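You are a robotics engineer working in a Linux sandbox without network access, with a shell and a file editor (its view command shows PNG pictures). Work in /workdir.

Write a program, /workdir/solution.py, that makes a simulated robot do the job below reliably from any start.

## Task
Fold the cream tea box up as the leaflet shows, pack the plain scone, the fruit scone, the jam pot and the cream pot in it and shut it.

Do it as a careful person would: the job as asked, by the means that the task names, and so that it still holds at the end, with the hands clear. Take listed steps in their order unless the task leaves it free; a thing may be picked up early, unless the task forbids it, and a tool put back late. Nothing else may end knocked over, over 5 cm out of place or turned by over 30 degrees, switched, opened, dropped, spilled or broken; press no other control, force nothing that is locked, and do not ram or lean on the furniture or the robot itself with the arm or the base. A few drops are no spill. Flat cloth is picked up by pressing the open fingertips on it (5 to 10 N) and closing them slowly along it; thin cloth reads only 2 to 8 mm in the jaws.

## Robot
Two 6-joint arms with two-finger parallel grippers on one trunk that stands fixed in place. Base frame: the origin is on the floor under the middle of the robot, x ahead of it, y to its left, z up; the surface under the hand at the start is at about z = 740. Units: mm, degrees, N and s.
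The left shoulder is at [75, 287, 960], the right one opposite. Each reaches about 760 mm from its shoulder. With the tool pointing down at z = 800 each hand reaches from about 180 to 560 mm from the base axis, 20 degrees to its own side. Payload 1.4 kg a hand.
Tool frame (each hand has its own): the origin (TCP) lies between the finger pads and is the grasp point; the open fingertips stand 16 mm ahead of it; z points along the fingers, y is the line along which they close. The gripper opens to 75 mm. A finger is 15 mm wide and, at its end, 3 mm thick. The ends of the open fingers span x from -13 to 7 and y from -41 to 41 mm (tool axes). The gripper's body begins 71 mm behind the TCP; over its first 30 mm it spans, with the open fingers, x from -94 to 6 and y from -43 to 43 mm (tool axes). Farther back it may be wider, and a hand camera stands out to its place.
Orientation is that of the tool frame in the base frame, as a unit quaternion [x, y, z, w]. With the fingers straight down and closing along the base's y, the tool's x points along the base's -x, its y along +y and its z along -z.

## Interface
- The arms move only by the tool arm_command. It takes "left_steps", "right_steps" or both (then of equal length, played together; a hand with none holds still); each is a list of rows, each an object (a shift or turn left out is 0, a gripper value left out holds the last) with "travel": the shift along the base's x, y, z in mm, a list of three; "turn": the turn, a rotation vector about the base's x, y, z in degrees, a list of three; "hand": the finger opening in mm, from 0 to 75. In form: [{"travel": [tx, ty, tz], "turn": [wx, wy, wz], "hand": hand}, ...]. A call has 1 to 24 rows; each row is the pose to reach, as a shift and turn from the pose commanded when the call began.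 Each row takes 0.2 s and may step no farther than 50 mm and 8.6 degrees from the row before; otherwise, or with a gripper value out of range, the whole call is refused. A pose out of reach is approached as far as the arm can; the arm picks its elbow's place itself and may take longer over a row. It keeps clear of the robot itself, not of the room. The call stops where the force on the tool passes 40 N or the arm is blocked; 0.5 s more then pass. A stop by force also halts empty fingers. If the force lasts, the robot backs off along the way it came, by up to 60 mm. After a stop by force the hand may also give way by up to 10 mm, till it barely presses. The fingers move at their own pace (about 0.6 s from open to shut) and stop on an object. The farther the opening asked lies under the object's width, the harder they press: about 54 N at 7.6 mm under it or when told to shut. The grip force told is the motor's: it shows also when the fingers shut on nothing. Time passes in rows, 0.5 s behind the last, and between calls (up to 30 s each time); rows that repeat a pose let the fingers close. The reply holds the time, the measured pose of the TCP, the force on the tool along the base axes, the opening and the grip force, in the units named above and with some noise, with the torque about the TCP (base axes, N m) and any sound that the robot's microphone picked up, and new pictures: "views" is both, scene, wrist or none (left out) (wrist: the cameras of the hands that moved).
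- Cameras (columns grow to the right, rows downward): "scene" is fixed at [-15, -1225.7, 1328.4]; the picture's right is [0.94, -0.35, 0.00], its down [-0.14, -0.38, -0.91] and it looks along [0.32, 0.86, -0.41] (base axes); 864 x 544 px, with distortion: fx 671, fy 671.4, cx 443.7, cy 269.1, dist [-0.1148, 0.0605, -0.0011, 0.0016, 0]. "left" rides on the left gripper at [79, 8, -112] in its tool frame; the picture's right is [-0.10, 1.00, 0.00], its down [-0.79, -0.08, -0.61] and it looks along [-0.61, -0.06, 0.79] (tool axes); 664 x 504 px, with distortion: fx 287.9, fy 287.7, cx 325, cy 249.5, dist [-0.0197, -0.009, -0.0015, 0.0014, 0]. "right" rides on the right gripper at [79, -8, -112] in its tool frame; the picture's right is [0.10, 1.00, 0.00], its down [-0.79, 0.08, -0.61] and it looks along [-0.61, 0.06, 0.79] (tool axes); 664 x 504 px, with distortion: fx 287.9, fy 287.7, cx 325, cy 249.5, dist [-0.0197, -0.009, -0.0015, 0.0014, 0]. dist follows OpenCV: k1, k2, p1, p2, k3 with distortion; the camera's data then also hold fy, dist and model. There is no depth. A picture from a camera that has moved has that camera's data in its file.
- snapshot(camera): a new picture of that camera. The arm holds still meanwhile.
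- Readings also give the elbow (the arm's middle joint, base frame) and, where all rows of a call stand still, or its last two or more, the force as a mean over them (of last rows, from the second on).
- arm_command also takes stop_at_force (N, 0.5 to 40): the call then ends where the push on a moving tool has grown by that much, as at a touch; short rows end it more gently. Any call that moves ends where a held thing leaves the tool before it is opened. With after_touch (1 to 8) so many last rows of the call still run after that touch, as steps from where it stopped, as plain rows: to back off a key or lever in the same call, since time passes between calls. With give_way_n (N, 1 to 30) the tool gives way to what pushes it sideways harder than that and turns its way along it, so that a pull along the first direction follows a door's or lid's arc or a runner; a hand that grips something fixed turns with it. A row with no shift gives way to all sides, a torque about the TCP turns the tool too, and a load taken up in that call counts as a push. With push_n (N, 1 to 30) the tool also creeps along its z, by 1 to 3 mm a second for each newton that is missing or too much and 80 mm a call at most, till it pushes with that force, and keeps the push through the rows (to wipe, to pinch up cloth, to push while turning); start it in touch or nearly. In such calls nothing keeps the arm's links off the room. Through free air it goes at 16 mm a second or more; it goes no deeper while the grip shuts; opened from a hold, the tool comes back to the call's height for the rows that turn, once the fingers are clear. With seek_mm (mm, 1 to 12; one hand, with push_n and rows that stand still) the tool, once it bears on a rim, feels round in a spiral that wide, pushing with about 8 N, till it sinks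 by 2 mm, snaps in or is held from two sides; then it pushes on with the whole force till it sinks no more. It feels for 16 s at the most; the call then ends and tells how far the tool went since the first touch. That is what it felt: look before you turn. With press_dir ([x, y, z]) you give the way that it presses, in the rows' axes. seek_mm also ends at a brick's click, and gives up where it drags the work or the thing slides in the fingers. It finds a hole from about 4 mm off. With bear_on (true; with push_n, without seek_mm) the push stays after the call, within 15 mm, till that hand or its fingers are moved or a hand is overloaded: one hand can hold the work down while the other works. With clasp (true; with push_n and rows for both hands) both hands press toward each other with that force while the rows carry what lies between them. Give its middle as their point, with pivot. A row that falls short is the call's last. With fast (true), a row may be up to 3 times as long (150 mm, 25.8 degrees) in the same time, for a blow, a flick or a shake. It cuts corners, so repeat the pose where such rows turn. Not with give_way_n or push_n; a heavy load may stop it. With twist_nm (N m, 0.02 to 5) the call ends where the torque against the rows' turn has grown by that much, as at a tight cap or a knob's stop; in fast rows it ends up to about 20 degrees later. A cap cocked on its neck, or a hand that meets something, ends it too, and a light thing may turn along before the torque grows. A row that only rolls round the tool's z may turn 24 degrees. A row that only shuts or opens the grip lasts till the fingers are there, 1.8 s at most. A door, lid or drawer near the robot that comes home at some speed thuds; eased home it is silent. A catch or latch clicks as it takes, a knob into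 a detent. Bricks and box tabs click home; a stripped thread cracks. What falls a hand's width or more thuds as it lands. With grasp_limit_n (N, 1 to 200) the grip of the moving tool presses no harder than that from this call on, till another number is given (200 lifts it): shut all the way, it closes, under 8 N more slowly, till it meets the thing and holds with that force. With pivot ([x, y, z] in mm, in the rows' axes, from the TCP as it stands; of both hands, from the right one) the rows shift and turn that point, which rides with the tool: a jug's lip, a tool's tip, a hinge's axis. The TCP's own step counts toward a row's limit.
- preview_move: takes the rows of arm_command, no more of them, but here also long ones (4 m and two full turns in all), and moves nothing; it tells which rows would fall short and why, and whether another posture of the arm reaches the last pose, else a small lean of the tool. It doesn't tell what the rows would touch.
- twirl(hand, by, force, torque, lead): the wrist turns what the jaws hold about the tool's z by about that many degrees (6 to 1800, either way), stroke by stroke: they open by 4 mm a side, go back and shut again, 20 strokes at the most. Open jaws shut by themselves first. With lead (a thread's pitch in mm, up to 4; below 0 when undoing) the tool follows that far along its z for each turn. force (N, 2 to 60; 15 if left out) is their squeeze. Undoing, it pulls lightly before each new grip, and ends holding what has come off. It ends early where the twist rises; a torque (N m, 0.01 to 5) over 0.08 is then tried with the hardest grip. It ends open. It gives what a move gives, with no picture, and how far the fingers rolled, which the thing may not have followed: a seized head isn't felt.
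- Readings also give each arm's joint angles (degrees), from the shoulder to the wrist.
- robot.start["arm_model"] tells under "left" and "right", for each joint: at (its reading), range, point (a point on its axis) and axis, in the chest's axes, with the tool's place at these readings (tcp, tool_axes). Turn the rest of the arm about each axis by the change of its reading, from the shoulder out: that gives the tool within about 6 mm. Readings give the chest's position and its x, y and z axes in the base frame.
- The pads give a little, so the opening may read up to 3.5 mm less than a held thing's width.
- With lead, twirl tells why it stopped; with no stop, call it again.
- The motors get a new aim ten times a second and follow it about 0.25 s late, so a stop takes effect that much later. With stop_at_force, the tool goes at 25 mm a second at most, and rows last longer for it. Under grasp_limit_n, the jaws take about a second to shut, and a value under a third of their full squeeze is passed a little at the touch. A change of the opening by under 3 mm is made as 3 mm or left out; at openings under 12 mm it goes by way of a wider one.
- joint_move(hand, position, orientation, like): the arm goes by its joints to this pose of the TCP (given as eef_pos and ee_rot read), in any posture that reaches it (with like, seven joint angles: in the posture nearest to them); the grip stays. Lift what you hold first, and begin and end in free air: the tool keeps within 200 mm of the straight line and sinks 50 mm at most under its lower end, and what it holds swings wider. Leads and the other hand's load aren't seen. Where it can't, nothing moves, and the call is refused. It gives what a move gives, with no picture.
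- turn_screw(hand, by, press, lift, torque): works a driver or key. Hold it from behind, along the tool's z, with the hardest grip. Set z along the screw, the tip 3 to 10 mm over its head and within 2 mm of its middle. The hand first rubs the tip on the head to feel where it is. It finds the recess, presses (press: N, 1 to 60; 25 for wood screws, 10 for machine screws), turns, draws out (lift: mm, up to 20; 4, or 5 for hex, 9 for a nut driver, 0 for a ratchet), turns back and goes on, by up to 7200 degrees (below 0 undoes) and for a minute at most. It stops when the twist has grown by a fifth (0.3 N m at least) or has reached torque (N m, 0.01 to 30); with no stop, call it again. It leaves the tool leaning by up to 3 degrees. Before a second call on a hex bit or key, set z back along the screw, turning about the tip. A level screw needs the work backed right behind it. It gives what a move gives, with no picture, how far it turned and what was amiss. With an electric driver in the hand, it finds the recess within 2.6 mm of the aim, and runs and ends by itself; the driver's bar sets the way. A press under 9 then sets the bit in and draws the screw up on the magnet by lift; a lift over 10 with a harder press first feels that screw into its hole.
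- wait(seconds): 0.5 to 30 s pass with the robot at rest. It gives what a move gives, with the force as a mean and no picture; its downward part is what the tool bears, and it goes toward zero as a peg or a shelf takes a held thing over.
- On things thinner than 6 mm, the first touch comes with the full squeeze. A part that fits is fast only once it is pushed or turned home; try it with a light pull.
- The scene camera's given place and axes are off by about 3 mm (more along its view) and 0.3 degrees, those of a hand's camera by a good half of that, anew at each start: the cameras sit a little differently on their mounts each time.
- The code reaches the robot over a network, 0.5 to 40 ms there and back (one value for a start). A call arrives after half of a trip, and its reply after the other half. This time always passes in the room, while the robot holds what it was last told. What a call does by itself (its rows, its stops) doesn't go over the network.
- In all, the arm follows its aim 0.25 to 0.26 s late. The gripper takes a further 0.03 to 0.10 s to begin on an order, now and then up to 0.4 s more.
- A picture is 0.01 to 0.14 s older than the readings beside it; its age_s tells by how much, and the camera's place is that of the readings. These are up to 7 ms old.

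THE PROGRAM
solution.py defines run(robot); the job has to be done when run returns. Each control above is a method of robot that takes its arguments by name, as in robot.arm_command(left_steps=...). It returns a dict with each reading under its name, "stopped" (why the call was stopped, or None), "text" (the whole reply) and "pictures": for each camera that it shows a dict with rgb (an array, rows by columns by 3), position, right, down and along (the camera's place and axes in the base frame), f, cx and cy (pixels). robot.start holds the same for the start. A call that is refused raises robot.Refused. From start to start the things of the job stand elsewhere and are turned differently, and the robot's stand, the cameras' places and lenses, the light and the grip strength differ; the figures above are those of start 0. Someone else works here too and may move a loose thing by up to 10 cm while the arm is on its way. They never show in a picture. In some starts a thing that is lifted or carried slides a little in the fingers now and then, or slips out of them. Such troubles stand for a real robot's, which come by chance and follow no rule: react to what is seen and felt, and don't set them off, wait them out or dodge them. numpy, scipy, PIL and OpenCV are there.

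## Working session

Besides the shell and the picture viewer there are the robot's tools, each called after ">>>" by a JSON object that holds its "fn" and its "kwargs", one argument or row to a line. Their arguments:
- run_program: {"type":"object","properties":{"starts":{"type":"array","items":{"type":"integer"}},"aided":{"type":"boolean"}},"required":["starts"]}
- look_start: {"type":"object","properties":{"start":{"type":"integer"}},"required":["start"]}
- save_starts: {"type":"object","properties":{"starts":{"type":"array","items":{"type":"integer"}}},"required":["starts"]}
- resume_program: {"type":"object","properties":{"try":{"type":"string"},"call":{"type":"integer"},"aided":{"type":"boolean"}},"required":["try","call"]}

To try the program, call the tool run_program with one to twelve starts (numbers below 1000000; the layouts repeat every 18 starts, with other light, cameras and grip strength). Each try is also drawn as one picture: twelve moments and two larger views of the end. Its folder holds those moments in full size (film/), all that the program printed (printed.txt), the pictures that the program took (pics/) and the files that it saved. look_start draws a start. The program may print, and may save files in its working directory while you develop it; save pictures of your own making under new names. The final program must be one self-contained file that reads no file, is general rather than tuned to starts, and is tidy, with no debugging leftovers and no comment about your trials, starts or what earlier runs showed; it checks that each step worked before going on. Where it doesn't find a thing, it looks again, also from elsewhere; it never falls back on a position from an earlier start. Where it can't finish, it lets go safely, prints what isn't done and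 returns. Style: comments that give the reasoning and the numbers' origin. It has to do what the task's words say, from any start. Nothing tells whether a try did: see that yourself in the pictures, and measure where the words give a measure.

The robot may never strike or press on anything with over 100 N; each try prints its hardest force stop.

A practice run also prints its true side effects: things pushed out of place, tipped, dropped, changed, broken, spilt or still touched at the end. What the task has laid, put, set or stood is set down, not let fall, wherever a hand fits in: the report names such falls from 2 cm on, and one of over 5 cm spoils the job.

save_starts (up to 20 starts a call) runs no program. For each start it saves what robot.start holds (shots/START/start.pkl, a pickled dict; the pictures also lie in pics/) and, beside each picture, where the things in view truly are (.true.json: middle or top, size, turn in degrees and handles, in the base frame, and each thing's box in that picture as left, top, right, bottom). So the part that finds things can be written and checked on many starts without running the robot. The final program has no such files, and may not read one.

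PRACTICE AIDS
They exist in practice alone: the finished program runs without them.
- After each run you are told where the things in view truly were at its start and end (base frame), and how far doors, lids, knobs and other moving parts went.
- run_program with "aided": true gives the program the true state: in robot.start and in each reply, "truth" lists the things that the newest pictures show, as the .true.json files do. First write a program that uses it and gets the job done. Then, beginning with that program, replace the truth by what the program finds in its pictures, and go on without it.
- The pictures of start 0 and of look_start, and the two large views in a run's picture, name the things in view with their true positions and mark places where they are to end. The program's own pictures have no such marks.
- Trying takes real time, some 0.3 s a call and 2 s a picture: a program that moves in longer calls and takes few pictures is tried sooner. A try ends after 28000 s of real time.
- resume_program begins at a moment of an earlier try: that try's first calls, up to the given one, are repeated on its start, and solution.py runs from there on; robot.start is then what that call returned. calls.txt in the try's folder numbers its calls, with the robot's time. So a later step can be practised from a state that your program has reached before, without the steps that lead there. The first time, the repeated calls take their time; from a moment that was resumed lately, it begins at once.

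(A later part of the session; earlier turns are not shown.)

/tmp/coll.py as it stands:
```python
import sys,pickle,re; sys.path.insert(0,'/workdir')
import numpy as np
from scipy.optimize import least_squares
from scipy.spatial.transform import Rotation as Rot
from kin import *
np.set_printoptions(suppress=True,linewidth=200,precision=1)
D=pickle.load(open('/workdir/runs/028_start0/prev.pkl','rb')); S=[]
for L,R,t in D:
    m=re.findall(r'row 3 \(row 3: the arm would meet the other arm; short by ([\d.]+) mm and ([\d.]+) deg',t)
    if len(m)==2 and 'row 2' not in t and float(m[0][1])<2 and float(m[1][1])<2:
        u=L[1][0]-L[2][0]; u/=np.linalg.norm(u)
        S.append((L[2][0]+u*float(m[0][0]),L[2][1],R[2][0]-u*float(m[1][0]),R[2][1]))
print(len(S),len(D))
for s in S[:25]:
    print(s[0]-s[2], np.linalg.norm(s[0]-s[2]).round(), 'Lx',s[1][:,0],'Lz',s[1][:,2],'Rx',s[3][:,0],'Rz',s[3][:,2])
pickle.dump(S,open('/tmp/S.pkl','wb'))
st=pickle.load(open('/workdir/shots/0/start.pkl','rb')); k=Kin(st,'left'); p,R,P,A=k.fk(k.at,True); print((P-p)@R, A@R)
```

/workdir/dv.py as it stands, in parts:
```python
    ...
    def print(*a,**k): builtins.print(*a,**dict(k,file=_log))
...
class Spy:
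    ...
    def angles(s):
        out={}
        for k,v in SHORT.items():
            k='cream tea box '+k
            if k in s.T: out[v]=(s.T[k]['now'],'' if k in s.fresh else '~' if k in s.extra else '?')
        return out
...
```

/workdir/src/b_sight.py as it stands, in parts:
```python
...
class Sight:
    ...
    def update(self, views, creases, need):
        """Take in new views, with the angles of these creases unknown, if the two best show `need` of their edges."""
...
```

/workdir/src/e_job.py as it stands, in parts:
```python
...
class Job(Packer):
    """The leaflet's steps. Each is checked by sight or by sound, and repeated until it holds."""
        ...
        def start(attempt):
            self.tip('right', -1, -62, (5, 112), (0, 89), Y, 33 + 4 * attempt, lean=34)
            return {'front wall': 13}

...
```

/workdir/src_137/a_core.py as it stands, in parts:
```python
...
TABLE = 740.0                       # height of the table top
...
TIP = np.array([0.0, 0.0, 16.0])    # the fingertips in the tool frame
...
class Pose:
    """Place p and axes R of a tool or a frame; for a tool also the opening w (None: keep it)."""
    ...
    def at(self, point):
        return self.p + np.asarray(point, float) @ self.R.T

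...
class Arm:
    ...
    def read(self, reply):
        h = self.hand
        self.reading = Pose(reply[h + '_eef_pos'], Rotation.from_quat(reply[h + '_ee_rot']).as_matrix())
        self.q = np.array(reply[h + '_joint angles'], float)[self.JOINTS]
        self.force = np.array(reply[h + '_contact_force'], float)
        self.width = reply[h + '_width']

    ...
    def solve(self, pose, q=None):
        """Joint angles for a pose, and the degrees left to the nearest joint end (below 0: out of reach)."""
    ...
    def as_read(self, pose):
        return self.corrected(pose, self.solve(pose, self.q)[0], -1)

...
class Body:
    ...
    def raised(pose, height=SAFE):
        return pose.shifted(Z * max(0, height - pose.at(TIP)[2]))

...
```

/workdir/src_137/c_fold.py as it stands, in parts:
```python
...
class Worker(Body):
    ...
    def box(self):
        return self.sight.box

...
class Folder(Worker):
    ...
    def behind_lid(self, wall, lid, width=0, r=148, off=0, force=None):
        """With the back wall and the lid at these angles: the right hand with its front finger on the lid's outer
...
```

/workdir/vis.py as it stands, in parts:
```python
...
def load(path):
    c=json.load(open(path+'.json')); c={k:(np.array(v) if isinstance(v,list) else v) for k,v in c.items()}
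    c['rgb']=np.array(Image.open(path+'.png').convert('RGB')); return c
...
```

```bash
cd /workdir && cat dv.py stub.sh ed.py lg.py st.py; ls runs/137_start274 | head -20
```

```text
# development wrapper: logging, comparison with the truth, checkpoints for resume
import sys,pickle,glob,os,copy,time,traceback
for _f in sorted(glob.glob('/workdir/src/*.py')): exec(compile(open(_f).read().replace('\ndef run(','\ndef real_run('),_f,'exec'))
import builtins
if 'MOCK' not in globals():
    _log=open('log.txt','w',buffering=1)
    def print(*a,**k): builtins.print(*a,**dict(k,file=_log))
def main(robot,f,state=None):
    d=Dev(robot,state)
    try: f(d); builtins.print('done')
    except Exception as e: traceback.print_exc(file=_log); builtins.print('FAILED',repr(e))
np.set_printoptions(suppress=True,linewidth=200,precision=1)
SHORT={'right side':'RS','left side':'LS','right front ear':'RFE','left front ear':'LFE','right back ear':'RBE','left back ear':'LBE','front wall':'FW','wall top':'WT','inner wall':'IW','back wall':'BW','lid':'LID','lid flap':'FL','right lid wing':'RW','left lid wing':'LW'}
MINE={v:k.replace('right','near').replace('left','far').replace('lid ','') for k,v in SHORT.items()}
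class Spy:
    "wraps the robot, keeps the truth"
    def __init__(s,robot):
        s.r=robot; s.start=dict(robot.start); s.Refused=robot.Refused; s.T={}; s.n=0; s.fresh=set(); s.see(s.start); s.last=s.start
        if 'arm_model' not in s.start: s.start['arm_model']=pickle.load(open('/workdir/shots/0/start.pkl','rb'))['arm_model']
    def see(s,r):
        if r.get('truth') is not None and 'clock' in r:
            s.fresh={t['name'] for t in r['truth']}; s.T.update({t['name']:t for t in r['truth']}); s.derive()
        s.clock=r.get('clock',getattr(s,'clock',0))
    def derive(s):
        N='cream tea box '; s.extra=set()
        if N[:-1] not in s.fresh: return
        loc=lambda n,k:s.pose().local(s.T[N+n][k])[1:]-(0,1.3)
        put=lambda n,a:(s.T.setdefault(N+n,{'axis':[-1,0,0]}).update(now=a),s.extra.add(N+n))
        hinge=None
        if N+'lid' in s.fresh: hinge=loc('lid','pivot')
        elif N+'lid flap' in s.fresh:
            v=loc('lid flap','pivot')-(-89,0); L=np.linalg.norm(v)
            lid=np.degrees(np.arccos(np.clip((L*L-43.2**2-168**2)/2/43.2/168,-1,1)))
            if N+'back wall' not in s.fresh: put('back wall',np.degrees(np.arctan2(v[1],-v[0])-np.arcsin(168*np.sin(np.radians(lid))/L))%360)
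            put('lid',lid)
        if hinge is not None and N+'back wall' not in s.fresh: put('back wall',np.degrees(np.arctan2(hinge[1],-89-hinge[0])))
    extra=()
    def __getattr__(s,k):
        def f(**kw):
            r=getattr(s.r,k)(**kw); s.n+=1; s.see(r)
            if 'left_eef_pos' in r: s.last=r
            ex=[l for l in r['text'].split('\n') if l and not l.startswith(('left_','right_','chest','clock','every row','left joints','right joints','pic'))]
            if ex and k!='snapshot': print('   !',s.n,k,str(ex)[:200])
            return r
        return f
    def pose(s):
        b=s.T['cream tea box']; c=b['centre']; yaw=b['yaw']%360-180
        for n,sg in (('cream tea box back wall',-1),('cream tea box front wall',1)):
            if n in s.fresh:
                a=s.T[n]['axis']; yaw=np.clip(np.degrees(np.arctan2(sg*a[1],sg*a[0])),yaw-.5,yaw+.5)
        return Pose((c[0],c[1],740),turn(Z,yaw))
    def angles(s):
        out={}
        for k,v in SHORT.items():
            k='cream tea box '+k
            if k in s.T: out[v]=(s.T[k]['now'],'' if k in s.fresh else '~' if k in s.extra else '?')
        return out
class Dev(Job):
    SAVE=('sight','room','clicks','gauge','notes')
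    def __init__(s,robot,state=None):
        Job.__init__(s,Spy(robot)); s.spy=s.robot; s.mock=type(robot).__name__=='Mock'; s.gauge=None; s.shown={}; s.notes={}; s.log=[]; s.dir=os.getcwd()
        if s.mock:
            for a in s.arms.values(): a.fault[:]=0
        if state:
            d=[pickle.load(open(f,'rb')) for f in glob.glob(f'/workdir/runs/{state}/ck_*.pkl')]; d=min(d,key=lambda d:abs(d['clock']-s.spy.clock)); print('resumed',d['tag'],d['clock'],s.spy.clock)
            g=s.sight; g.faults[:]=d['faults']; g.doubt=d['doubt']; g.levers=d['levers']; g.locked=set(d.get('locked',g.locked)); g.box=g.kept=Pose(*d['box']); s.angles.update(d['angles'])
            s.room=Room.__new__(Room); s.room.__dict__.update(d['room']); s.clicks=d['clicks']; s.gauge=d['gauge'] and Pose(*d['gauge']); s.spy.T={**d['T'],**s.spy.T}; s.spy.n=d['n']; s.notes=d['notes']
            s.__dict__.update(d.get('more',{})); s.berth=Pose(*(d.get('berth') or d['box']))
            for h,a in s.arms.items():
                new=Arm(d['start'],h); a.__dict__.update({k:v for k,v in new.__dict__.items() if k in('home','range','points','axes','tool')}); a.command=Pose(*d['cmd'][h])
            s.spy.start.update(d['start'])
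    def state(s):
        g=s.sight; P=lambda p:p and (p.p,p.R)
        return dict(clock=s.spy.clock,n=s.spy.n,faults=g.faults.copy(),doubt=g.doubt.copy(),levers=g.levers,locked=set(g.locked),box=P(g.kept),angles=dict(s.angles),room=s.room and s.room.__dict__,clicks=s.clicks,gauge=P(s.gauge),T=copy.deepcopy(s.spy.T),notes=s.notes,
                    cmd={h:P(a.command) for h,a in s.arms.items()},start={k:v for k,v in s.spy.start.items() if k not in('pictures','truth')},more={k:getattr(s,k) for k in('packed','seen') if hasattr(s,k)},berth=P(s.berth))
    def checkpoint(s,tag):
        if not s.mock: pickle.dump(dict(s.state(),tag=tag),open(f'ck_{s.spy.n:04d}.pkl','wb'))
    def true_box(s):
        t=s.spy.pose(); return Pose(s.gauge.at(t.p),s.gauge.R@t.R)
    def report(s,full=False):
        out=f'box{s.box.p[:2]} {s.box.yaw:.1f}'; T=s.spy.angles()
        if 'cream tea box' in s.spy.T and not s.mock:
            if s.gauge is None: t=s.spy.pose(); R=s.box.R@t.R.T; s.gauge=Pose(s.box.p-R@t.p,R)
            t=s.true_box(); out+=f' err{t.local(s.box.p)[:2]} {s.box.yaw-t.yaw:.1f}'
        for k,n in MINE.items():
            a=s.angles[n]; t,q=T.get(k,(a,'?')); old=s.shown.get(k,(0,0))
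            if abs(a-old[0])>2.5 or abs(t-old[1])>2.5 or (abs(a-t)>4 and q!='?') or (full and abs(a)>2): out+=f' {k}={a:.0f}/{t:.0f}{q}'; s.shown[k]=(a,t)
        return out
    def say(s,tag,*hands,point=TIP):
        print(s.spy.n,f'{s.spy.clock:.0f}s',tag,*[f"{h[0].upper()}{s.box.local(s.arms[h].pose.at(point))} F{s.arms[h].force@s.box.R} w{s.arms[h].width}" for h in hands],
              ' '.join(f'{k}={t:.1f}{q}' for k,(t,q) in s.spy.angles().items() if k in s.watch),('tb'+str(s.box.local(s.true_box().p)[:2])) if s.gauge else '',s.tab() if 'IW' in s.watch else '')
    watch=()
    def shot(s,*cams):
        for c in cams: s.robot.snapshot(camera=c)
    def views(s,cameras=HANDS):
        pics={c:s.robot.snapshot(camera=c)['pictures'][c] for c in cameras}
        s.entry=dict(s.state(),room=None,pics={c:dict(p,rgb=cv2.imencode('.png',np.asarray(p['rgb']))[1]) for c,p in pics.items()},reply={k:v for k,v in s.spy.last.items() if k not in('pictures','truth')},truth=s.spy.angles(),creases=(),caller=sys._getframe(1).f_code.co_name)
        s.entry['n']=s.spy.n; pickle.dump(s.entry,open(f'look_{s.spy.n:04d}.pkl','wb'))
        return [s.sight.view(c,p) for c,p in pics.items()]
    def survey(s):
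        if s.mock:
            s.sight.release(s.spy.pose()); s.room=Room.__new__(Room); s.room.edge=0; s.room.free=np.full((10,10),99.); return
        if s.room: return
        Job.survey(s); print(s.spy.n,'survey',s.report(),'edge',s.room.edge,*[a.fault[16:19] for a in s.arms.values()]); s.checkpoint('survey')
    def look(s,views,creases=(),need=.35):
        if s.mock: return True
        t=time.time(); s.entry.update(need=need,creases=creases,caller=sys._getframe(1).f_code.co_name); pickle.dump(s.entry,open(f'look_{s.spy.n:04d}.pkl','wb'))
        ok=s.sight.update(views,creases,need); sh=copy.deepcopy(s.sight).fit(copy.deepcopy(views),(2,),learn=False)
        print(s.spy.n,f'{s.spy.clock:.0f}s','  ',s.entry['caller'],'' if ok else 'FAILED',np.round(np.array(sh)*100).astype(int),s.report())
        if s.trust:
            for k,(t,q) in s.spy.angles().items():
                if q!='?' and abs(s.angles[MINE[k]]-t)>s.trust: print('   OVERRIDE',k); s.angles[MINE[k]]=t
        return ok
    trust=0
    def inspect(s,*c): Job.inspect(s,*c); s.checkpoint('inspect')
    def touch(s,*a): z=Job.touch(s,*a); print('   floor',round(z,1)); return z
    def lay(s,*a,**k):
        if not s.mock: Job.lay(s,*a,**k)
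    def place(s,hand,spot,R,point=TIP,width=None,force=None):
        p=Job.place(s,hand,spot,R,point,width,force)
        if force is not None: p.nominal=(s.box.tool(spot,R,point,width),s.box.R@force)
        return p
    def move(s,goals,**kw):
        if s.mock:
            for h,g in goals.items():
                g=g[-1] if isinstance(g,list) else g; n=getattr(g,'nominal',None)
                s.spy.r.actual[h]=n and (s.arms[h].as_read(n[0]),-n[1]+3*Z)
        r=Job.move(s,goals,**kw)
        if s.trace: s.say('mv',*s.trace)
        return r
    trace=()
    def grip(s,hand,width,limit=200):
        r=Job.grip(s,hand,width,limit)
        if s.trace: s.say(f'grip {width}/{limit}',*s.trace)
        return r
    def tab(s):
        T=s.spy.angles(); a=np.cumsum([T[k][0] for k in('FW','WT','IW')]); v=lambda a:vec(*cos_sin(a))
        return 'tab'+str(vec(89,1.35)+43*v(a[0])+6.7*v(a[1])+44.2*v(a[2]))
    def wait(s,seconds):
        Job.wait(s,seconds)
        if seconds>=3 and not s.mock:
            T=s.spy.angles(); print('      held',*[f'{k}={t:.0f}{q}' for k,(t,q) in T.items() if abs(t-s.angles[MINE[k]])>6 and q!='?'],'F',*[a.force@s.box.R for a in s.arms.values()])
    def item(s,name):
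        t=s.spy.T.get(name)
        return None if t is None or s.gauge is None else s.gauge.at(t['centre'])
    def slid(s,name,view,width):
        r=Job.slid(s,name,view,width); a=s.arms[FOOD[name].hand]; t=s.spy.T.get(name); t=a.pose.p[2]-21-t['foot_top_z'][0] if t else 99
        if r>5 or abs(r-t)>4: print(s.spy.n,'   slid',round(r),'true',round(t),'w',a.width,width)
        return r
    def take(s,name):
        w=Job.take(s,name); print(s.spy.n,'   took',name[:5],w); return w
    def glimpse(s,name,hand):
        f,m=Job.glimpse(s,name,hand); t=s.item(name); T=s.spy.T.get(name,{})
        print(s.spy.n,f'{s.spy.clock:.0f}s  see',name[:5],f if f is None else np.round(f),f'{m:.2f}','' if t is None or f is None else f'err{(f-t)[:2]} z{T["foot_top_z"][0]:.0f}','' if name in s.spy.fresh else 'stale',f'TILT{T["tilt"]}' if T.get('tilt',0)>5 else '')
        return f,m
    def bear(s,name,poses,**k):
        try: Job.bear(s,name,poses,**k)
        finally:
            a=s.arms[FOOD[name].hand]; t=s.item(name)
            if t is None or np.linalg.norm(t-a.pose.p+(0,0,6))>7 or not s.holds(name): print(s.spy.n,'   bear z',round(a.pose.p[2]-740),'w',a.width,None if t is None else np.round(t-a.pose.p),'tilt',s.spy.T.get(name,{}).get('tilt'),'' if name in s.spy.fresh else 'stale')
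def _logged(name):
    f=getattr(Job,name)
    def g(s,*a,**k):
        print(s.spy.n,f'{s.spy.clock:.0f}s',name.upper(),*[np.round(x.p[:2]) if isinstance(x,Pose) else round(x) if isinstance(x,float) else x for x in a if not isinstance(x,(tuple,np.ndarray))])
        r=f(s,*a,**k)
        if name=='roll' and s.mock: s.clicks=2
        return r
    setattr(Dev,name,g)
for _n in ('slide','haul','peel','sweep','tip','ears','nudge','roll','seat','bend','raise_wall','shut_lid','carry'):
    if hasattr(Job,_n): _logged(_n)

STEPS=('survey','fold_sides','fold_front','fold_back_ears','fold_back','fold_wings','fold_flap','pack','shut')
def whole(d,first='survey',last='shut'):
    if (first,last)==('survey','shut'): d.perform()
    else:
        for n in STEPS[STEPS.index(first):STEPS.index(last)+1]: getattr(d,n)()
    d.shot('scene'); print('END',d.report(True))
#!/bin/bash
# ./stub.sh "body of f(d)" [state]
printf 'def run(robot):\n    exec(open("/workdir/dv.py").read(),globals())\n    def f(d):\n        %s\n    main(robot,f%s)\n' "$1" "${2:+,'$2'}" > /workdir/solution.py
def sub(f,a,b):
    f={'a':'src/a_core.py','b':'src/b_sight.py','c':'src/c_fold.py','d':'src/d_pack.py','e':'src/e_job.py'}.get(f,f); f='/workdir/'+f
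    s=open(f).read(); assert s.count(a)==1,(f,s.count(a),a); open(f,'w').write(s.replace(a,b))
def cut(f,a,z,b):
    "replace from a up to (not including) z"
    f={'a':'src/a_core.py','b':'src/b_sight.py','c':'src/c_fold.py','d':'src/d_pack.py','e':'src/e_job.py'}.get(f,f); f='/workdir/'+f
    s=open(f).read(); assert s.count(a)==1,(f,s.count(a),a); i=s.index(a); j=s.index(z,i+1) if z else len(s); open(f,'w').write(s[:i]+b+s[j:])
# compact view of a run's log: python3 lg.py 074_start2 [from [to]]
import sys,re,os
lo=int(sys.argv[2]) if len(sys.argv)>2 else 0; hi=int(sys.argv[3]) if len(sys.argv)>3 else 1e9; n=0; out=[]
for l in open(f'/workdir/runs/{sys.argv[1]}/log.txt' if os.path.exists(f'/workdir/runs/{sys.argv[1]}/log.txt') else f'/workdir/runs/{sys.argv[1]}/printed.txt'):
    l=l.strip(); m=re.match(r'!? ?(\d+) ',l)
    if m: n=int(m.group(1))
    if not l or l.startswith(('....','File','~~','^^')) or not lo<=n<=hi or re.search(r"\['stops so far[^']*'\]",l): continue
    if ' approach ' in l and 'FAILED' not in l and not re.search(r'=',l): continue
    l=re.sub(r'^(\d+) \d+s +',r'\1 ',l); l=re.sub(r'\s+',' ',l).replace('[ ','[').replace('inspect','i').replace('approach','a').replace('. ',' ').replace('.]',']')
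    l=re.sub(r'box\[(\d+)\.?\d? (-?\d+)\.?\d?\]',r'(\1,\2)',l); l=re.sub(r' err\[.*?\] \S+','',l); l=l.replace('hand out of reach, aed as far as the arm can','OOR').replace(' (1 is at the shoulder)','').replace('arm_command ','')
    l=re.sub(r"'stops so far[^']*', ",'',l); l=re.sub(r' \(the readings are.*| ?; the commanded pose.*|; another posture.*','',l); l=l.replace('the force on the tool passed its limit at','FORCE').replace('preview_move','pv').replace(' hand would fall short','').replace('the arm would meet the other arm','OTHER').replace("the arm can't take that pose from this posture",'POSTURE'); l=re.sub(r'\(row \d+: ','(',l); l=l.replace('short by ','')
    if out and l.startswith('!') and re.sub(r'^! \d+','',l)==re.sub(r'^! \d+','',out[-1]): continue
    if l.startswith(('Traceback','self.','raise ','d.')): continue
    if l.startswith('held'): l=re.sub(r' F \[.*','',l)
    out.append(l[:190])
print(' | '.join(out))
# summary of a batch: python3 st.py 094
import sys,glob,re
for f in sorted(glob.glob(f'/workdir/runs/{sys.argv[1]}_start*/log.txt')):
    L=[l.strip() for l in open(f)]; ops=[m[1].lower() for l in L for m in [re.match(r'\d+ \d+s ([A-Z_]+)\b',l)] if m]
    cnt={o:ops.count(o) for o in dict.fromkeys(ops)}; usual=dict(peel=1,sweep=2,tip=3,ears=2,roll=1,seat=1,bend=3,raise_wall=1,carry=4,shut_lid=1)
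    odd=[l[:90] for l in L if re.match(r"[a-zN][a-z ]+: ",l) or ' FAILED' in l and 'inspect' not in l]
    n=f.split('start')[1].split('/')[0]
    print(n,f'L{int(n)%18}',' '.join(f'{o}{c}' for o,c in cnt.items() if usual.get(o)!=c),*odd,' '.join(l.split()[-1] for l in L if ' took ' in l),*[l for l in L if ' slid ' in l],L[-2][:14],sep=' | ')
calls.txt
film
film.png
pics
printed.txt
solution.py
```

```bash
cd /workdir && ./stub.sh "whole(d,'survey','fold_back')" && cat solution.py
```

```text
def run(robot):
    exec(open("/workdir/dv.py").read(),globals())
    def f(d):
        whole(d,'survey','fold_back')
    main(robot,f)
```

>>> {"fn": "run_program", "kwargs": {
  "starts": [274,275],
  "aided": true
}}

```text
start 274: the program ran to its end; ended at 553 s after 324 calls; force stops 0; side effects: none; picture: runs/138_start274/film.png
truly, at the start (base frame, mm): cream tea box middle [501.0, -10.0, 741.0], turned 169.0 degrees; plain scone middle [432.0, 343.0, 760.0], turned 156.0 degrees; cream tea box inside top [501.0, -12.0, 743.0], turned 169.0 degrees; fruit scone middle [514.0, 307.0, 760.0], turned -164.0 degrees; jam pot middle [502.0, -493.0, 760.0], turned -45.0 degrees; cream pot middle [565.0, -429.0, 759.0], turned -45.0 degrees; cream tea box right front ear middle [419.0, 120.0, 741.0], turned to -0.0 degrees (shut 90.0, open 0.0); cream tea box right side middle [398.0, 9.0, 741.0], turned to 0.0 degrees (shut 90.0, open 0.0); cream tea box front wall middle [522.0, 98.0, 741.0], turned to -0.0 degrees (shut 90.0, open 0.0); cream tea box wall top middle [527.0, 123.0, 741.0], turned to 0.0 degrees (shut 90.0, open 0.0); cream tea box right back ear middle [377.0, -99.0, 741.0], turned to 0.0 degrees (shut 90.0, open 0.0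); cream tea box inner wall middle [531.0, 147.0, 741.0], turned to 0.0 degrees (shut 90.0, open 0.0); scone tray middle [473.0, 325.0, 745.0], turned -114.0 degrees; cream tea box lid flap middle [442.0, -322.0, 741.0], turned to 0.0 degrees (shut 90.0, open 0.0); cream tea box back wall middle [481.0, -119.0, 741.0], turned to -0.0 degrees (shut 90.0, open 0.0); preserves tray middle [533.0, -461.0, 745.0], turned -45.0 degrees
truly, at the end (base frame, mm): cream tea box middle [375.0, 43.0, 741.0], turned -180.0 degrees; plain scone middle [432.0, 343.0, 760.0], turned 156.0 degrees; cream tea box inside top [375.0, 41.0, 743.0], turned -180.0 degrees; fruit scone middle [514.0, 307.0, 760.0], turned -164.0 degrees; jam pot middle [502.0, -493.0, 760.0], turned -45.0 degrees; cream pot middle [565.0, -429.0, 759.0], turned -45.0 degrees; cream tea box lid flap middle [376.0, -201.0, 909.0], turned to 1.2 degrees (shut 90.0, open 0.0); cream tea box right lid wing middle [280.0, -136.0, 836.0], turned to 1.1 degrees (shut 90.0, open 0.0); cream tea box lid middle [376.0, -134.0, 833.0], turned to 6.0 degrees (shut 90.0, open 0.0); cream tea box right side middle [291.0, 42.0, 763.0], turned to 90.1 degrees (shut 90.0, open 0.0); cream tea box wall top middle [374.0, 129.0, 785.0], turned to 89.4 degrees (shut 90.0, open 0.0); cream tea box left lid wing middle [472.0, -135.0, 836.0], turned to 1.1 degrees (shut 90.0, open 0.0); cream tea box inner wall middle [374.0, 125.0, 763.0], turned to 89.6 degrees (shut 90.0, open 0.0); cream tea box right back ear middle [316.0, -44.0, 763.0], turned to 89.0 degrees (shut 90.0, open 0.0); cream tea box front wall middle [374.0, 132.0, 763.0], turned to 89.3 degrees (shut 90.0, open 0.0); cream tea box back wall middle [375.0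, -62.0, 756.0], turned to 42.4 degrees (shut 90.0, open 0.0)
truly, parts that move: cream tea box right front ear turns from 90 (shut) to 0 (open) degrees: -0 at the start, -39.4 to 141.9 on the way, 89.5 at the end; cream tea box right side turns from 90 (shut) to 0 (open) degrees: 0 at the start, -0.9 to 149.2 on the way, 90.1 at the end; cream tea box front wall turns from 90 (shut) to 0 (open) degrees: -0 at the start, -0.1 to 90.3 on the way, 89.3 at the end; cream tea box wall top turns from 90 (shut) to 0 (open) degrees: 0 at the start, -0.3 to 97.5 on the way, 89.4 at the end; cream tea box right back ear turns from 90 (shut) to 0 (open) degrees: 0 at the start, -39.4 to 150.2 on the way, 89 at the end; cream tea box inner wall turns from 90 (shut) to 0 (open) degrees: 0 at the start, 0 to 111.4 on the way, 89.6 at the end; cream tea box lid flap turns from 90 (shut) to 0 (open) degrees: 0 at the start, 0 to 1.2 on the way, 1.2 at the end; cream tea box back wall turns from 90 (shut) to 0 (open) degrees: -0 at the start, -0.2 to 90.6 on the way, 42.4 at the end
done

start 275: the program ran to its end; ended at 516 s after 317 calls; force stops 0; side effects: none; picture: runs/138_start275/film.png
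truly, at the start (base frame, mm): cream tea box middle [485.0, -126.0, 741.0], turned -176.0 degrees; plain scone middle [474.0, 262.0, 760.0], turned 147.0 degrees; cream tea box inside top [485.0, -128.0, 743.0], turned -176.0 degrees; fruit scone middle [550.0, 213.0, 760.0], turned -173.0 degrees; jam pot middle [330.0, -477.0, 760.0], turned -113.0 degrees; cream pot middle [413.0, -512.0, 759.0], turned -113.0 degrees; cream tea box right front ear middle [372.0, -20.0, 741.0], turned to -0.0 degrees (shut 90.0, open 0.0); cream tea box inner wall middle [475.0, 34.0, 741.0], turned to 0.0 degrees (shut 90.0, open 0.0); cream tea box wall top middle [476.0, 9.0, 741.0], turned to -0.0 degrees (shut 90.0, open 0.0); cream tea box right back ear middle [387.0, -242.0, 741.0], turned to 0.0 degrees (shut 90.0, open 0.0); cream tea box front wall middle [478.0, -15.0, 741.0], turned to -0.0 degrees (shut 90.0, open 0.0); cream tea box right lid wing middle [403.0, -351.0, 741.0], turned to 0.0 degrees (shut 90.0, open 0.0); cream tea box right side middle [379.0, -133.0, 741.0], turned to 0.0 degrees (shut 90.0, open 0.0); scone tray middle [512.0, 237.0, 745.0], turned -123.0 degrees; cream tea box back wall middle [492.0, -237.0, 741.0], turned to -0.0 degrees (shut 90.0, open 0.0); cream tea box lid middle [498.0, -342.0, 741.0], turned to 0.0 degrees (shut 90.0, open 0.0)
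truly, at the end (base frame, mm): cream tea box middle [381.0, 12.0, 741.0], turned 180.0 degrees; plain scone middle [474.0, 262.0, 760.0], turned 147.0 degrees; cream tea box inside top [381.0, 10.0, 743.0], turned 180.0 degrees; fruit scone middle [550.0, 213.0, 760.0], turned -173.0 degrees; jam pot middle [330.0, -477.0, 760.0], turned -113.0 degrees; cream pot middle [413.0, -512.0, 759.0], turned -113.0 degrees; cream tea box lid middle [379.0, -198.0, 781.0], turned to -1.3 degrees (shut 90.0, open 0.0); cream tea box right lid wing middle [283.0, -201.0, 782.0], turned to 1.2 degrees (shut 90.0, open 0.0); cream tea box lid flap middle [379.0, -295.0, 811.0], turned to 0.2 degrees (shut 90.0, open 0.0); cream tea box wall top middle [381.0, 98.0, 785.0], turned to 88.9 degrees (shut 90.0, open 0.0); cream tea box right side middle [296.0, 12.0, 763.0], turned to 89.4 degrees (shut 90.0, open 0.0); cream tea box right front ear middle [324.0, 98.0, 763.0], turned to 89.5 degrees (shut 90.0, open 0.0); cream tea box inner wall middle [381.0, 94.0, 763.0], turned to 90.1 degrees (shut 90.0, open 0.0); cream tea box front wall middle [381.0, 101.0, 763.0], turned to 89.3 degrees (shut 90.0, open 0.0); cream tea box right back ear middle [320.0, -74.0, 763.0], turned to 88.3 degrees (shut 90.0, open 0.0); cream tea box left lid wing middle [476.0, -202.0, 782.0], turned to 1.1 degrees (shut 90.0, open 0.0)
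truly, parts that move: cream tea box right front ear turns from 90 (shut) to 0 (open) degrees: -0 at the start, -29.3 to 141.7 on the way, 89.5 at the end; cream tea box inner wall turns from 90 (shut) to 0 (open) degrees: 0 at the start, 0 to 110.4 on the way, 90.1 at the end; cream tea box wall top turns from 90 (shut) to 0 (open) degrees: -0 at the start, -0.2 to 97.3 on the way, 88.9 at the end; cream tea box right back ear turns from 90 (shut) to 0 (open) degrees: 0 at the start, -29.2 to 150.2 on the way, 88.3 at the end; cream tea box front wall turns from 90 (shut) to 0 (open) degrees: -0 at the start, -0 to 90.2 on the way, 89.3 at the end; cream tea box right lid wing turns from 90 (shut) to 0 (open) degrees: 0 at the start, 0 to 3.9 on the way, 1.2 at the end; cream tea box right side turns from 90 (shut) to 0 (open) degrees: 0 at the start, -0.1 to 146.9 on the way, 89.4 at the end; cream tea box back wall turns from 90 (shut) to 0 (open) degrees: -0 at the start, -1.6 to 51.5 on the way, 18.8 at the end
FAILED Trouble('could not raise the back wall')
```

```bash
cd /workdir && python3 lg.py 138_start274 270 | cut -c1-3000; echo; python3 lg.py 138_start275 240 | cut -c1-4500; grep -n "fall short" runs/138_start275/log.txt | head -8 | cut -c1-330
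```

```text
held LBE=161 | held RBE=150 LBE=96 | 287 i [90 89] (385,44) 0.5 RBE=89/89 LBE=96/96? | 287 TIP left -1 42 52 | held BW=51 | 307 i [91 91] (382,43) 0.5 BW=17/18~ | 307 RAISE_WALL | held BW=91 LID=18 | 323 i [93 93] (382,42) 0.4 BW=43/42~ LID=6/6 | END (382,42) 0.4 RS=90/90 LS=90/89? RFE=90/90 LFE=90/90? RBE=89/89 LBE=95/95? FW=89/89 WT=88/89 IW=91/90 BW=43/42~ LID=6/6 LW=2/1

held LBE=159 | held RBE=150 LBE=94 | 257 i [91 90] (377,14) 0.0 RBE=89/89 LBE=95/94? | 257 TIP left -1 42 52 | held BW=52 | 277 i [88 91] (376,14) 0.2 BW=17/18~ | 277 RAISE_WALL | ! 278 pv ['right: row 3 (joint 4 at its end; 9.0 mm and 3.0 degrees | ! 279 pv ['right: row 4, 5 (joint 4 at its end; 9.0 mm and 3.0 degrees | ! 280 pv ['right: row 4, 5 (joint 4 at its end; 31.0 mm and 10.0 degrees | 287 i [90 91] (376,14) 0.2 | 287 RAISE_WALL | ! 288 pv ['right: row 3 (joint 4 at its end; 9.0 mm and 3.0 degrees | ! 289 pv ['right: row 4, 5 (joint 4 at its end; 9.0 mm and 3.0 degrees | ! 290 pv ['right: row 4, 5 (joint 4 at its end; 31.0 mm and 10.0 degrees | 297 i [89 90] (376,14) 0.2 | 297 RAISE_WALL | ! 298 pv ['right: row 3 (joint 4 at its end; 9.0 mm and 3.0 degrees | ! 299 pv ['right: row 4, 5 (joint 4 at its end; 9.0 mm and 3.0 degrees | ! 300 pv ['right: row 4, 5 (joint 4 at its end; 31.0 mm and 10.0 degrees | 307 i [90 90] box[376.2 14 ] 0.2 | 307 RAISE_WALL | ! 308 pv ['right: row 3 (joint 4 at its end; 9.0 mm and 3.0 degrees | ! 309 pv ['right: row 4, 5 (joint 4 at its end; 9.0 mm and 3.0 degrees | ! 310 pv ['right: row 4, 5 (joint 4 at its end; 31.0 mm and 10.0 degrees | 317 i [87 90] (376,14) 0.3 | whole(d,'survey','fold_back') | <run_path>.Trouble: could not raise the back wall
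58:   ! 278 preview_move ['right hand would fall short: row 3 (row 3: joint 4 at its end (1 is at the shoulder); short by 9.0 mm and 3.0 degrees; another posture of the arm reaches the last pose)']
59:   ! 279 preview_move ['right hand would fall short: row 4, 5 (row 4: joint 4 at its end (1 is at the shoulder); short by 9.0 mm and 3.0 degrees; another posture of the arm reaches the last pose)']
60:   ! 280 preview_move ['right hand would fall short: row 4, 5 (row 4: joint 4 at its end (1 is at the shoulder); short by 31.0 mm and 10.0 degrees; another posture of the arm reaches the last pose)']
64:   ! 288 preview_move ['right hand would fall short: row 3 (row 3: joint 4 at its end (1 is at the shoulder); short by 9.0 mm and 3.0 degrees; another posture of the arm reaches the last pose)']
65:   ! 289 preview_move ['right hand would fall short: row 4, 5 (row 4: joint 4 at its end (1 is at the shoulder); short by 9.0 mm and 3.0 degrees; another posture of the arm reaches the last pose)']
66:   ! 290 preview_move ['right hand would fall short: row 4, 5 (row 4: joint 4 at its end (1 is at the shoulder); short by 31.0 mm and 10.0 degrees; another posture of the arm reaches the last pose)']
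70:   ! 298 preview_move ['right hand would fall short: row 3 (row 3: joint 4 at its end (1 is at the shoulder); short by 9.0 mm and 3.0 degrees; another posture of the arm reaches the last pose)']
71:   ! 299 preview_move ['right hand would fall short: row 4, 5 (row 4: joint 4 at its end (1 is at the shoulder); short by 9.0 mm and 3.0 degrees; another posture of the arm reaches the last pose)']
```

View /workdir/runs/138_start275/film.png

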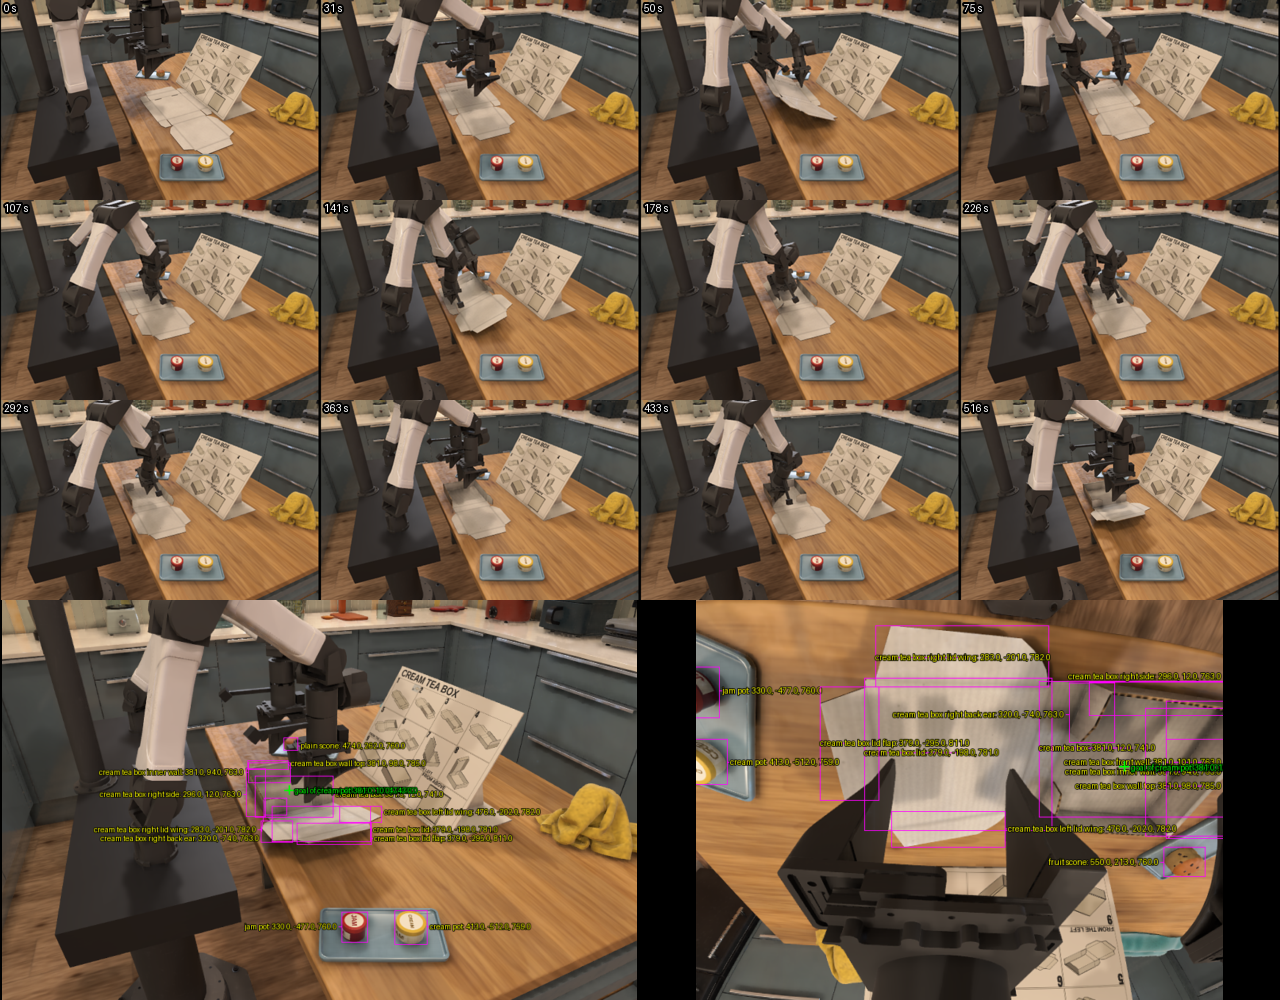

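```bash
cd /workdir && ls *.py && sed -n 1,80p mock.py 2>/dev/null
```

```text
coll.py
dev.py
dev2.py
dv.py
ed.py
ev.py
fc.py
fe.py
feas.py
kin.py
lays.py
lg.py
mock.py
ops.py
oracle.py
rm.py
safe1.py
safe2.py
sheet.py
sl.py
sl2.py
solution.py
st.py
t1.py
t2.py
tray.py
tw.py
vd.py
vis.py
x1.py
x2.py
x3.py
# kinematics-only stand-in for the robot: python3 mock.py [x y yaw]
import sys,pickle,json,runpy,numpy as np
sys.path.insert(0,'/workdir')
from scipy.spatial.transform import Rotation as Rot
import coll
from kin import J
class Refused(Exception): pass
class Mock:
    Refused=Refused
    def __init__(s,box,start=0):
        s.start=pickle.load(open(f'/workdir/shots/{start}/start.pkl','rb')); s.t=0; s.box=box; s.actual={}
        s.P={h:(np.array(s.start[h+'_eef_pos']),Rot.from_quat(s.start[h+'_ee_rot']).as_matrix()) for h in coll.K}; s.w={h:75 for h in coll.K}; s.start['truth']=s.truth(); s.worst=[99,99,99]
    def truth(s): return [dict(name='cream tea box',centre=[s.box[0],s.box[1],741],yaw=s.box[2]+180,tilt=0)]
    def play(s,kw,real):
        H=[h for h in s.P if h+'_steps' in kw]; n=len(kw[H[0]+'_steps']); assert 1<=n<=24 and all(len(kw[h+'_steps'])==n for h in H)
        last=dict(s.P); worst=[99,99,99]; bad=''
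        for i in range(n):
            g=dict(last)
            for h in H:
                r=kw[h+'_steps'][i]; g[h]=(s.P[h][0]+r.get('travel',0),Rot.from_rotvec(r.get('turn',[0,0,0]),degrees=True).as_matrix()@s.P[h][1])
                if real and 'hand' in r: s.w[h]=r['hand']; assert 0<=r['hand']<=75
                coll.W[h]=r.get('hand',s.w[h] if i==0 else coll.W[h])
            rv={h:Rot.from_matrix(g[h][1]@last[h][1].T).as_rotvec() for h in g}
            d=max(np.linalg.norm(g[h][0]-last[h][0]) for h in g); a=np.degrees(max(np.linalg.norm(v) for v in rv.values()))
            if real and (d>50 or a>8.6): raise Refused('step')
            m=int(max(d/25,a/12))+1
            for j in range(1,m+1):
                p={h:(last[h][0]+(g[h][0]-last[h][0])*j/m,Rot.from_rotvec(rv[h]*j/m).as_matrix()@last[h][1]) for h in g}
                v=[coll.apart(p['left'],p['right']),min(coll.trunk(h,*p[h]) for h in H)+5,min(coll.margin(h,*p[h]) for h in H)]
                worst=np.minimum(worst,v)
                if not bad and min(v)<0: bad=f"row {i+1} apart/trunk/margin {np.round(v)} at "+' '.join(f'{h}{p[h][0].round()}' for h in p)
            last=g
        if real: s.P=last; s.t+=n*.2+.5; s.worst=np.minimum(s.worst,worst)
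        return bad
    def reply(s,text=''):
        r=dict(stopped=None,text=text,clock=s.t,truth=s.truth(),pictures={})
        for h,(p,R) in s.P.items():
            F=[0,0,max(0,(740-(p+16*R[:,2])[2])*1.6)]
            if s.actual.get(h): a,F=s.actual[h]; p,R=a.p,a.R
            q=np.zeros(7); q[J]=coll.K[h].ik(p,R)[0]
            r.update({h+'_eef_pos':p,h+'_ee_rot':Rot.from_matrix(R).as_quat(),h+'_joint angles':q,h+'_width':s.w[h],h+'_torque':[0,0,0],h+'_contact_force':F,h+'_grip_force':0})
        return r
    def arm_command(s,**kw): b=s.play(kw,True); return s.reply(b and 'MOCK '+b)
    def preview_move(s,**kw): b=s.play(kw,False); return dict(text=b and 'would fall short '+b,stopped=None)
    def wait(s,seconds): s.t+=seconds; return s.reply()
    def snapshot(s,camera): return s.reply()
if __name__=='__main__':
    m=Mock([float(x) for x in sys.argv[1:4]] or (443,8,-3.4)); runpy.run_path('solution.py')['run'](m); print('worst',np.round(m.worst),'time',m.t)
```

```bash
cd /workdir && sed -n 278,356p src/c_fold.py
```

```text
        2 or 3 N before it slips. So the far side is held down and the near edge lifted: a lever of 211 mm."""
        self.lay((96, 40), (-132, -35), scraping=True)
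        # The arms keep clear of each other while the two spots lie about the robot's middle.
        y = np.clip(0.7 * (26 - self.box.p[1]), -45, 5)
        hand, held, edge, length, width, push = 'right', (98, y + 55), vec(-127, y - 20, 0), 211, 45, 5.5

        def at(angle, tilt, force=push, z=5, off=0):
            R, (c, s) = stance(hand, -X, tilt, 25, 22), cos_sin(angle)
            along, normal = Z * s - X * c, Z * c + X * s
            return self.place(hand, edge + X * length + along * (length + off) + Z * (floor + z), R,
                              corner(R, -X, width), width, normal * min(1.3, angle / 8, force) - along * force)

        floor = 0
        self.approach({'left': self.over('left', held), hand: at(0, 9, 0, 30, 6)})
        self.hold('left', held)
        floor = self.touch(hand, at(0, 9, 0, 0, 6))
        # The first pass, with the edge on the very tip, holds to about 33 degrees. It leaves the edge a little
        # in the air, so that the second gets further under it.
        for end, tilt in ((27, 9), (44, 13)):
            self.move({hand: [at(0, tilt, 0, 15, 7), at(0, tilt, 0, 0, 6)]})
            self.move({hand: [at(0, tilt, push * k, 0) for k in (0, 0.5, 1)]}, rest=1)
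            # The tip sticks to the table short of the edge until it is nearly unloaded, so the start is slow.
            self.move({hand: at(0, tilt, z=12)}, step=1.5)
            self.move({hand: [at(a, tilt) for a in np.linspace(5, end, 6)]}, step=9)
            self.wait(3)
            self.move({hand: [at(0.7 * end, tilt), at(0.45 * end, tilt, push / 2), at(0.25 * end, tilt, 0, off=18)]},
                      step=18)
        self.let_go(step=4)

    def sweep(self, hand, side, end):
        """Fold a side whose edge stands off the table: a pad bears on the edge and pushes it up and over."""
        other, crease, held = OTHER[hand], SIDES[side] + ' side', (0, -55 * side)
        hinge, out, length, inset, width = vec(84 * side, 60 * side, CARD / 2), side * X, 43, 12, 60
        R, stiff, start = stance(hand, out, 10, 33), MOMENT / length, self.angles[crease]

        def at(angle, share=1.0, off=0):
            (c, s), r = cos_sin(angle), length - inset
            along, normal = out * c + Z * s, Z * c - out * s
            if angle < 90:
                # The edge sticks to the pad where it first touches, and locks unless the pad keeps rising with it.
                depth = np.clip(length * cos_sin(start)[1] - 2, 5, inset) - np.interp(angle - start, (0, 20), (0, 1.5))
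                spot = hinge + out * (length * c + CARD / 2 * s) + Z * min(length * s - depth, r + 2 * c)
                force = stiff * (Z * np.clip((1 - 1.3 * s) / c, 0, 1) - out * np.interp(angle, (50, 90), (1.3, 1)))
            else:
                # Now the tip bears on the face. Past 136 degrees the ears meet the card and bend back: 4.5 N more.
                spot = hinge + r * along - normal * CARD / 2
                force = normal * (np.interp(angle, (90, 120), (stiff, MOMENT / r)) +
                                  np.interp(angle, (132, 143), (0, 4.5)))
            # A crease that has been folded before is soft until it is back where it was then.
            soft = np.clip((angle - start + 10) / (0.67 * start), 0.3, 1) if start > 35 else 1
            return self.place(hand, spot + off * out, R, corner(R, out, width), width, force * share * soft)

        def first():
            return {other: self.over(other, held), hand: at(start, 0, 9).shifted(30 * Z)}

        self.lay(held, (hinge + out * (length * cos_sin(start)[0] + 5))[:2], reach=first().items())
        self.approach(first())
        start = self.angles[crease]     # now seen from close by
        self.hold(other, held)
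        self.move({hand: [at(start, 0, 9), at(start, 0), at(start + 2)]}, step=8)
        self.move({hand: [at(a) for a in np.linspace(start + 10, end, 10)]}, step=6)
        self.wait(SET)
        # The hand leaves upward: should it have slipped over the edge, it would unfold the panel on the way back.
        self.move({hand: [at(0.87 * end, 0.5), at(0.78 * end, 0), at(0.78 * end, 0).shifted(25 * Z)]})
        self.let_go()

    def lead(self, hand, goals, **options):
        """Move a hand that pinches the card, and see that it still does: shut on nothing, the jaws read 0."""
        if self.arms[hand].width > 1:
            self.move(goals, carrying=True, **options)
        if self.arms[hand].width < 1:
            raise Trouble('the card is not in the hand')

    def tip(self, hand, side, y, held, hinge, out, end, lean=30):
        """Start a crease: the other hand keeps the panel flat while this one takes a side wall and tips the box up."""
        other, R, hinge = OTHER[hand], stance(hand, X, 0, lean), vec(*hinge, CARD / 2)

        def at(angle, off=0):
            tipped = turn(np.cross(Z, out), angle)
```

```bash
cd /workdir && cat > m1.py <<'E'
import glob,pickle,numpy as np
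for f in sorted(glob.glob('src/*.py')): exec(open(f).read())
np.set_printoptions(suppress=True,linewidth=200,precision=1)
st=pickle.load(open('shots/0/start.pkl','rb'))
class R: start=st
J=Job(R()); a=J.arms['right']; print(a.range.T)
rows=[]
for f in sorted(glob.glob('runs/13[3-8]_start*/ck_*.pkl')):
    d=pickle.load(open(f,'rb')); an=d['angles']
    if not (13<an['back wall']+an['lid']<25): continue
    J.sight.faults[:]=d['faults']; J.sight.box=Pose(*d['box']); J.angles.update(an)
    low=max(13,an['back wall']+an['lid']-6); p=J.behind_lid(low,0,r=234)
    out=[]
    for pose in (p,J.raised(p,TABLE+130)):
        q,m=a.solve(a.as_read(pose)); out.append((np.round(q).astype(int),round(m,1)))
    print(f[5:17],np.round(J.box.p[:2]),round(J.box.yaw,1),np.round(p.at(TIP)),*out[0],*out[1],a.fault[:6])
E
python3 m1.py | tail -40
```

```text
[[-148.  -88.    2.  -88.    2. -118.]
 [ 173.  118.  175.   88.  178.  118.]]
136_start261 [386. 104.] -3.6 [ 363. -259.  790.] [-18  45 106  49  37 -24] 34.7 [-18  33 103  63  37 -24] 25.2 [-0.6 -0.5 -0.6  1.5  0.7 -0.8]
136_start262 [390.  51.] 0.4 [ 392. -312.  790.] [-24  58  80  74  41 -36] 13.8 [-24  49  77  86  41 -36] 1.8 [ 0.4 -0.7 -0.3 -2.2 -0.  -1.2]
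136_start263 [387.  36.] 0.0 [ 387. -327.  790.] [-26  58  79  74  40 -42] 14.0 [-26  49  77  86  40 -42] 2.0 [-0.1 -0.8  0.2 -0.1  1.8  1.9]
136_start264 [386.  42.] -0.2 [ 385. -322.  790.] [-25  57  83  76  42 -43] 11.8 [-25  48  80  88  42 -43] -0.3 [ 0.  -0.3 -0.4 -5.5 -0.4  5. ]
136_start265 [391.  44.] 0.6 [ 395. -320.  790.] [-24  59  78  77  41 -36] 11.3 [-24  50  75  89  41 -36] -0.6 [ 0.1 -0.5 -0.6 -2.9  0.4 -2.9]
136_start266 [375. 121.] -5.9 [ 337. -241.  790.] [-17  39 116  39  37 -18] 35.2 [-17  27 112  55  37 -18] 33.3 [-0.8 -0.8  0.9  1.9 -0.5 -2. ]
136_start267 [388.  59.] -0.0 [ 388. -304.  790.] [-23  56  84  71  41 -30] 17.3 [-23  46  82  83  41 -30] 5.1 [-0.2 -0.5 -0.4 -1.4  0.3 -7.3]
136_start268 [377.  46.] 0.6 [ 380. -317.  790.] [-25  56  83  71  40 -43] 17.2 [-25  47  81  83  40 -43] 5.0 [ 0.5 -0.3 -0.2  1.   1.6  2.8]
136_start269 [383.  97.] -3.6 [ 360. -265.  790.] [-18  46 104  51  39 -31] 36.6 [-18  34 101  65  39 -31] 22.5 [-1.  -0.9  0.5 -0.9 -1.5  4.7]
138_start274 [382.  43.] 0.5 [ 386. -320.  790.] [-25  58  81  77  41 -39] 11.3 [-25  49  78  89  41 -39] -0.7 [ 0.4 -0.8 -0.1 -4.2  1.1  0.2]
138_start275 [377.  14.] 0.2 [ 378. -349.  790.] [-30  62  75  82  43 -43] 6.4 [-30  53  72  93  43 -43] -5.2 [ 0.8 -1.   0.2 -2.7  1.5 -1.3]
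138_start275 [377.  14.] 0.2 [ 378. -349.  790.] [-30  62  75  82  43 -43] 6.5 [-30  52  72  93  43 -43] -5.1 [ 0.8 -0.9  0.1 -2.7  1.5 -1.3]
138_start275 [376.  14.] 0.2 [ 378. -349.  790.] [-30  62  75  82  43 -43] 6.5 [-30  52  72  93  43 -43] -5.1 [ 0.8 -0.9  0.1 -2.7  1.5 -1.3]
138_start275 [376.  14.] 0.2 [ 377. -350.  790.] [-30  61  75  81  43 -43] 6.5 [-30  52  72  93  43 -43] -5.1 [ 0.8 -0.8  0.1 -2.7  1.5 -1.3]
138_start275 [376.  14.] 0.3 [ 378. -349.  790.] [-29  61  75  81  43 -43] 6.5 [-29  52  72  93  43 -43] -5.1 [ 0.8 -0.8  0.1 -2.7  1.5 -1.2]
```

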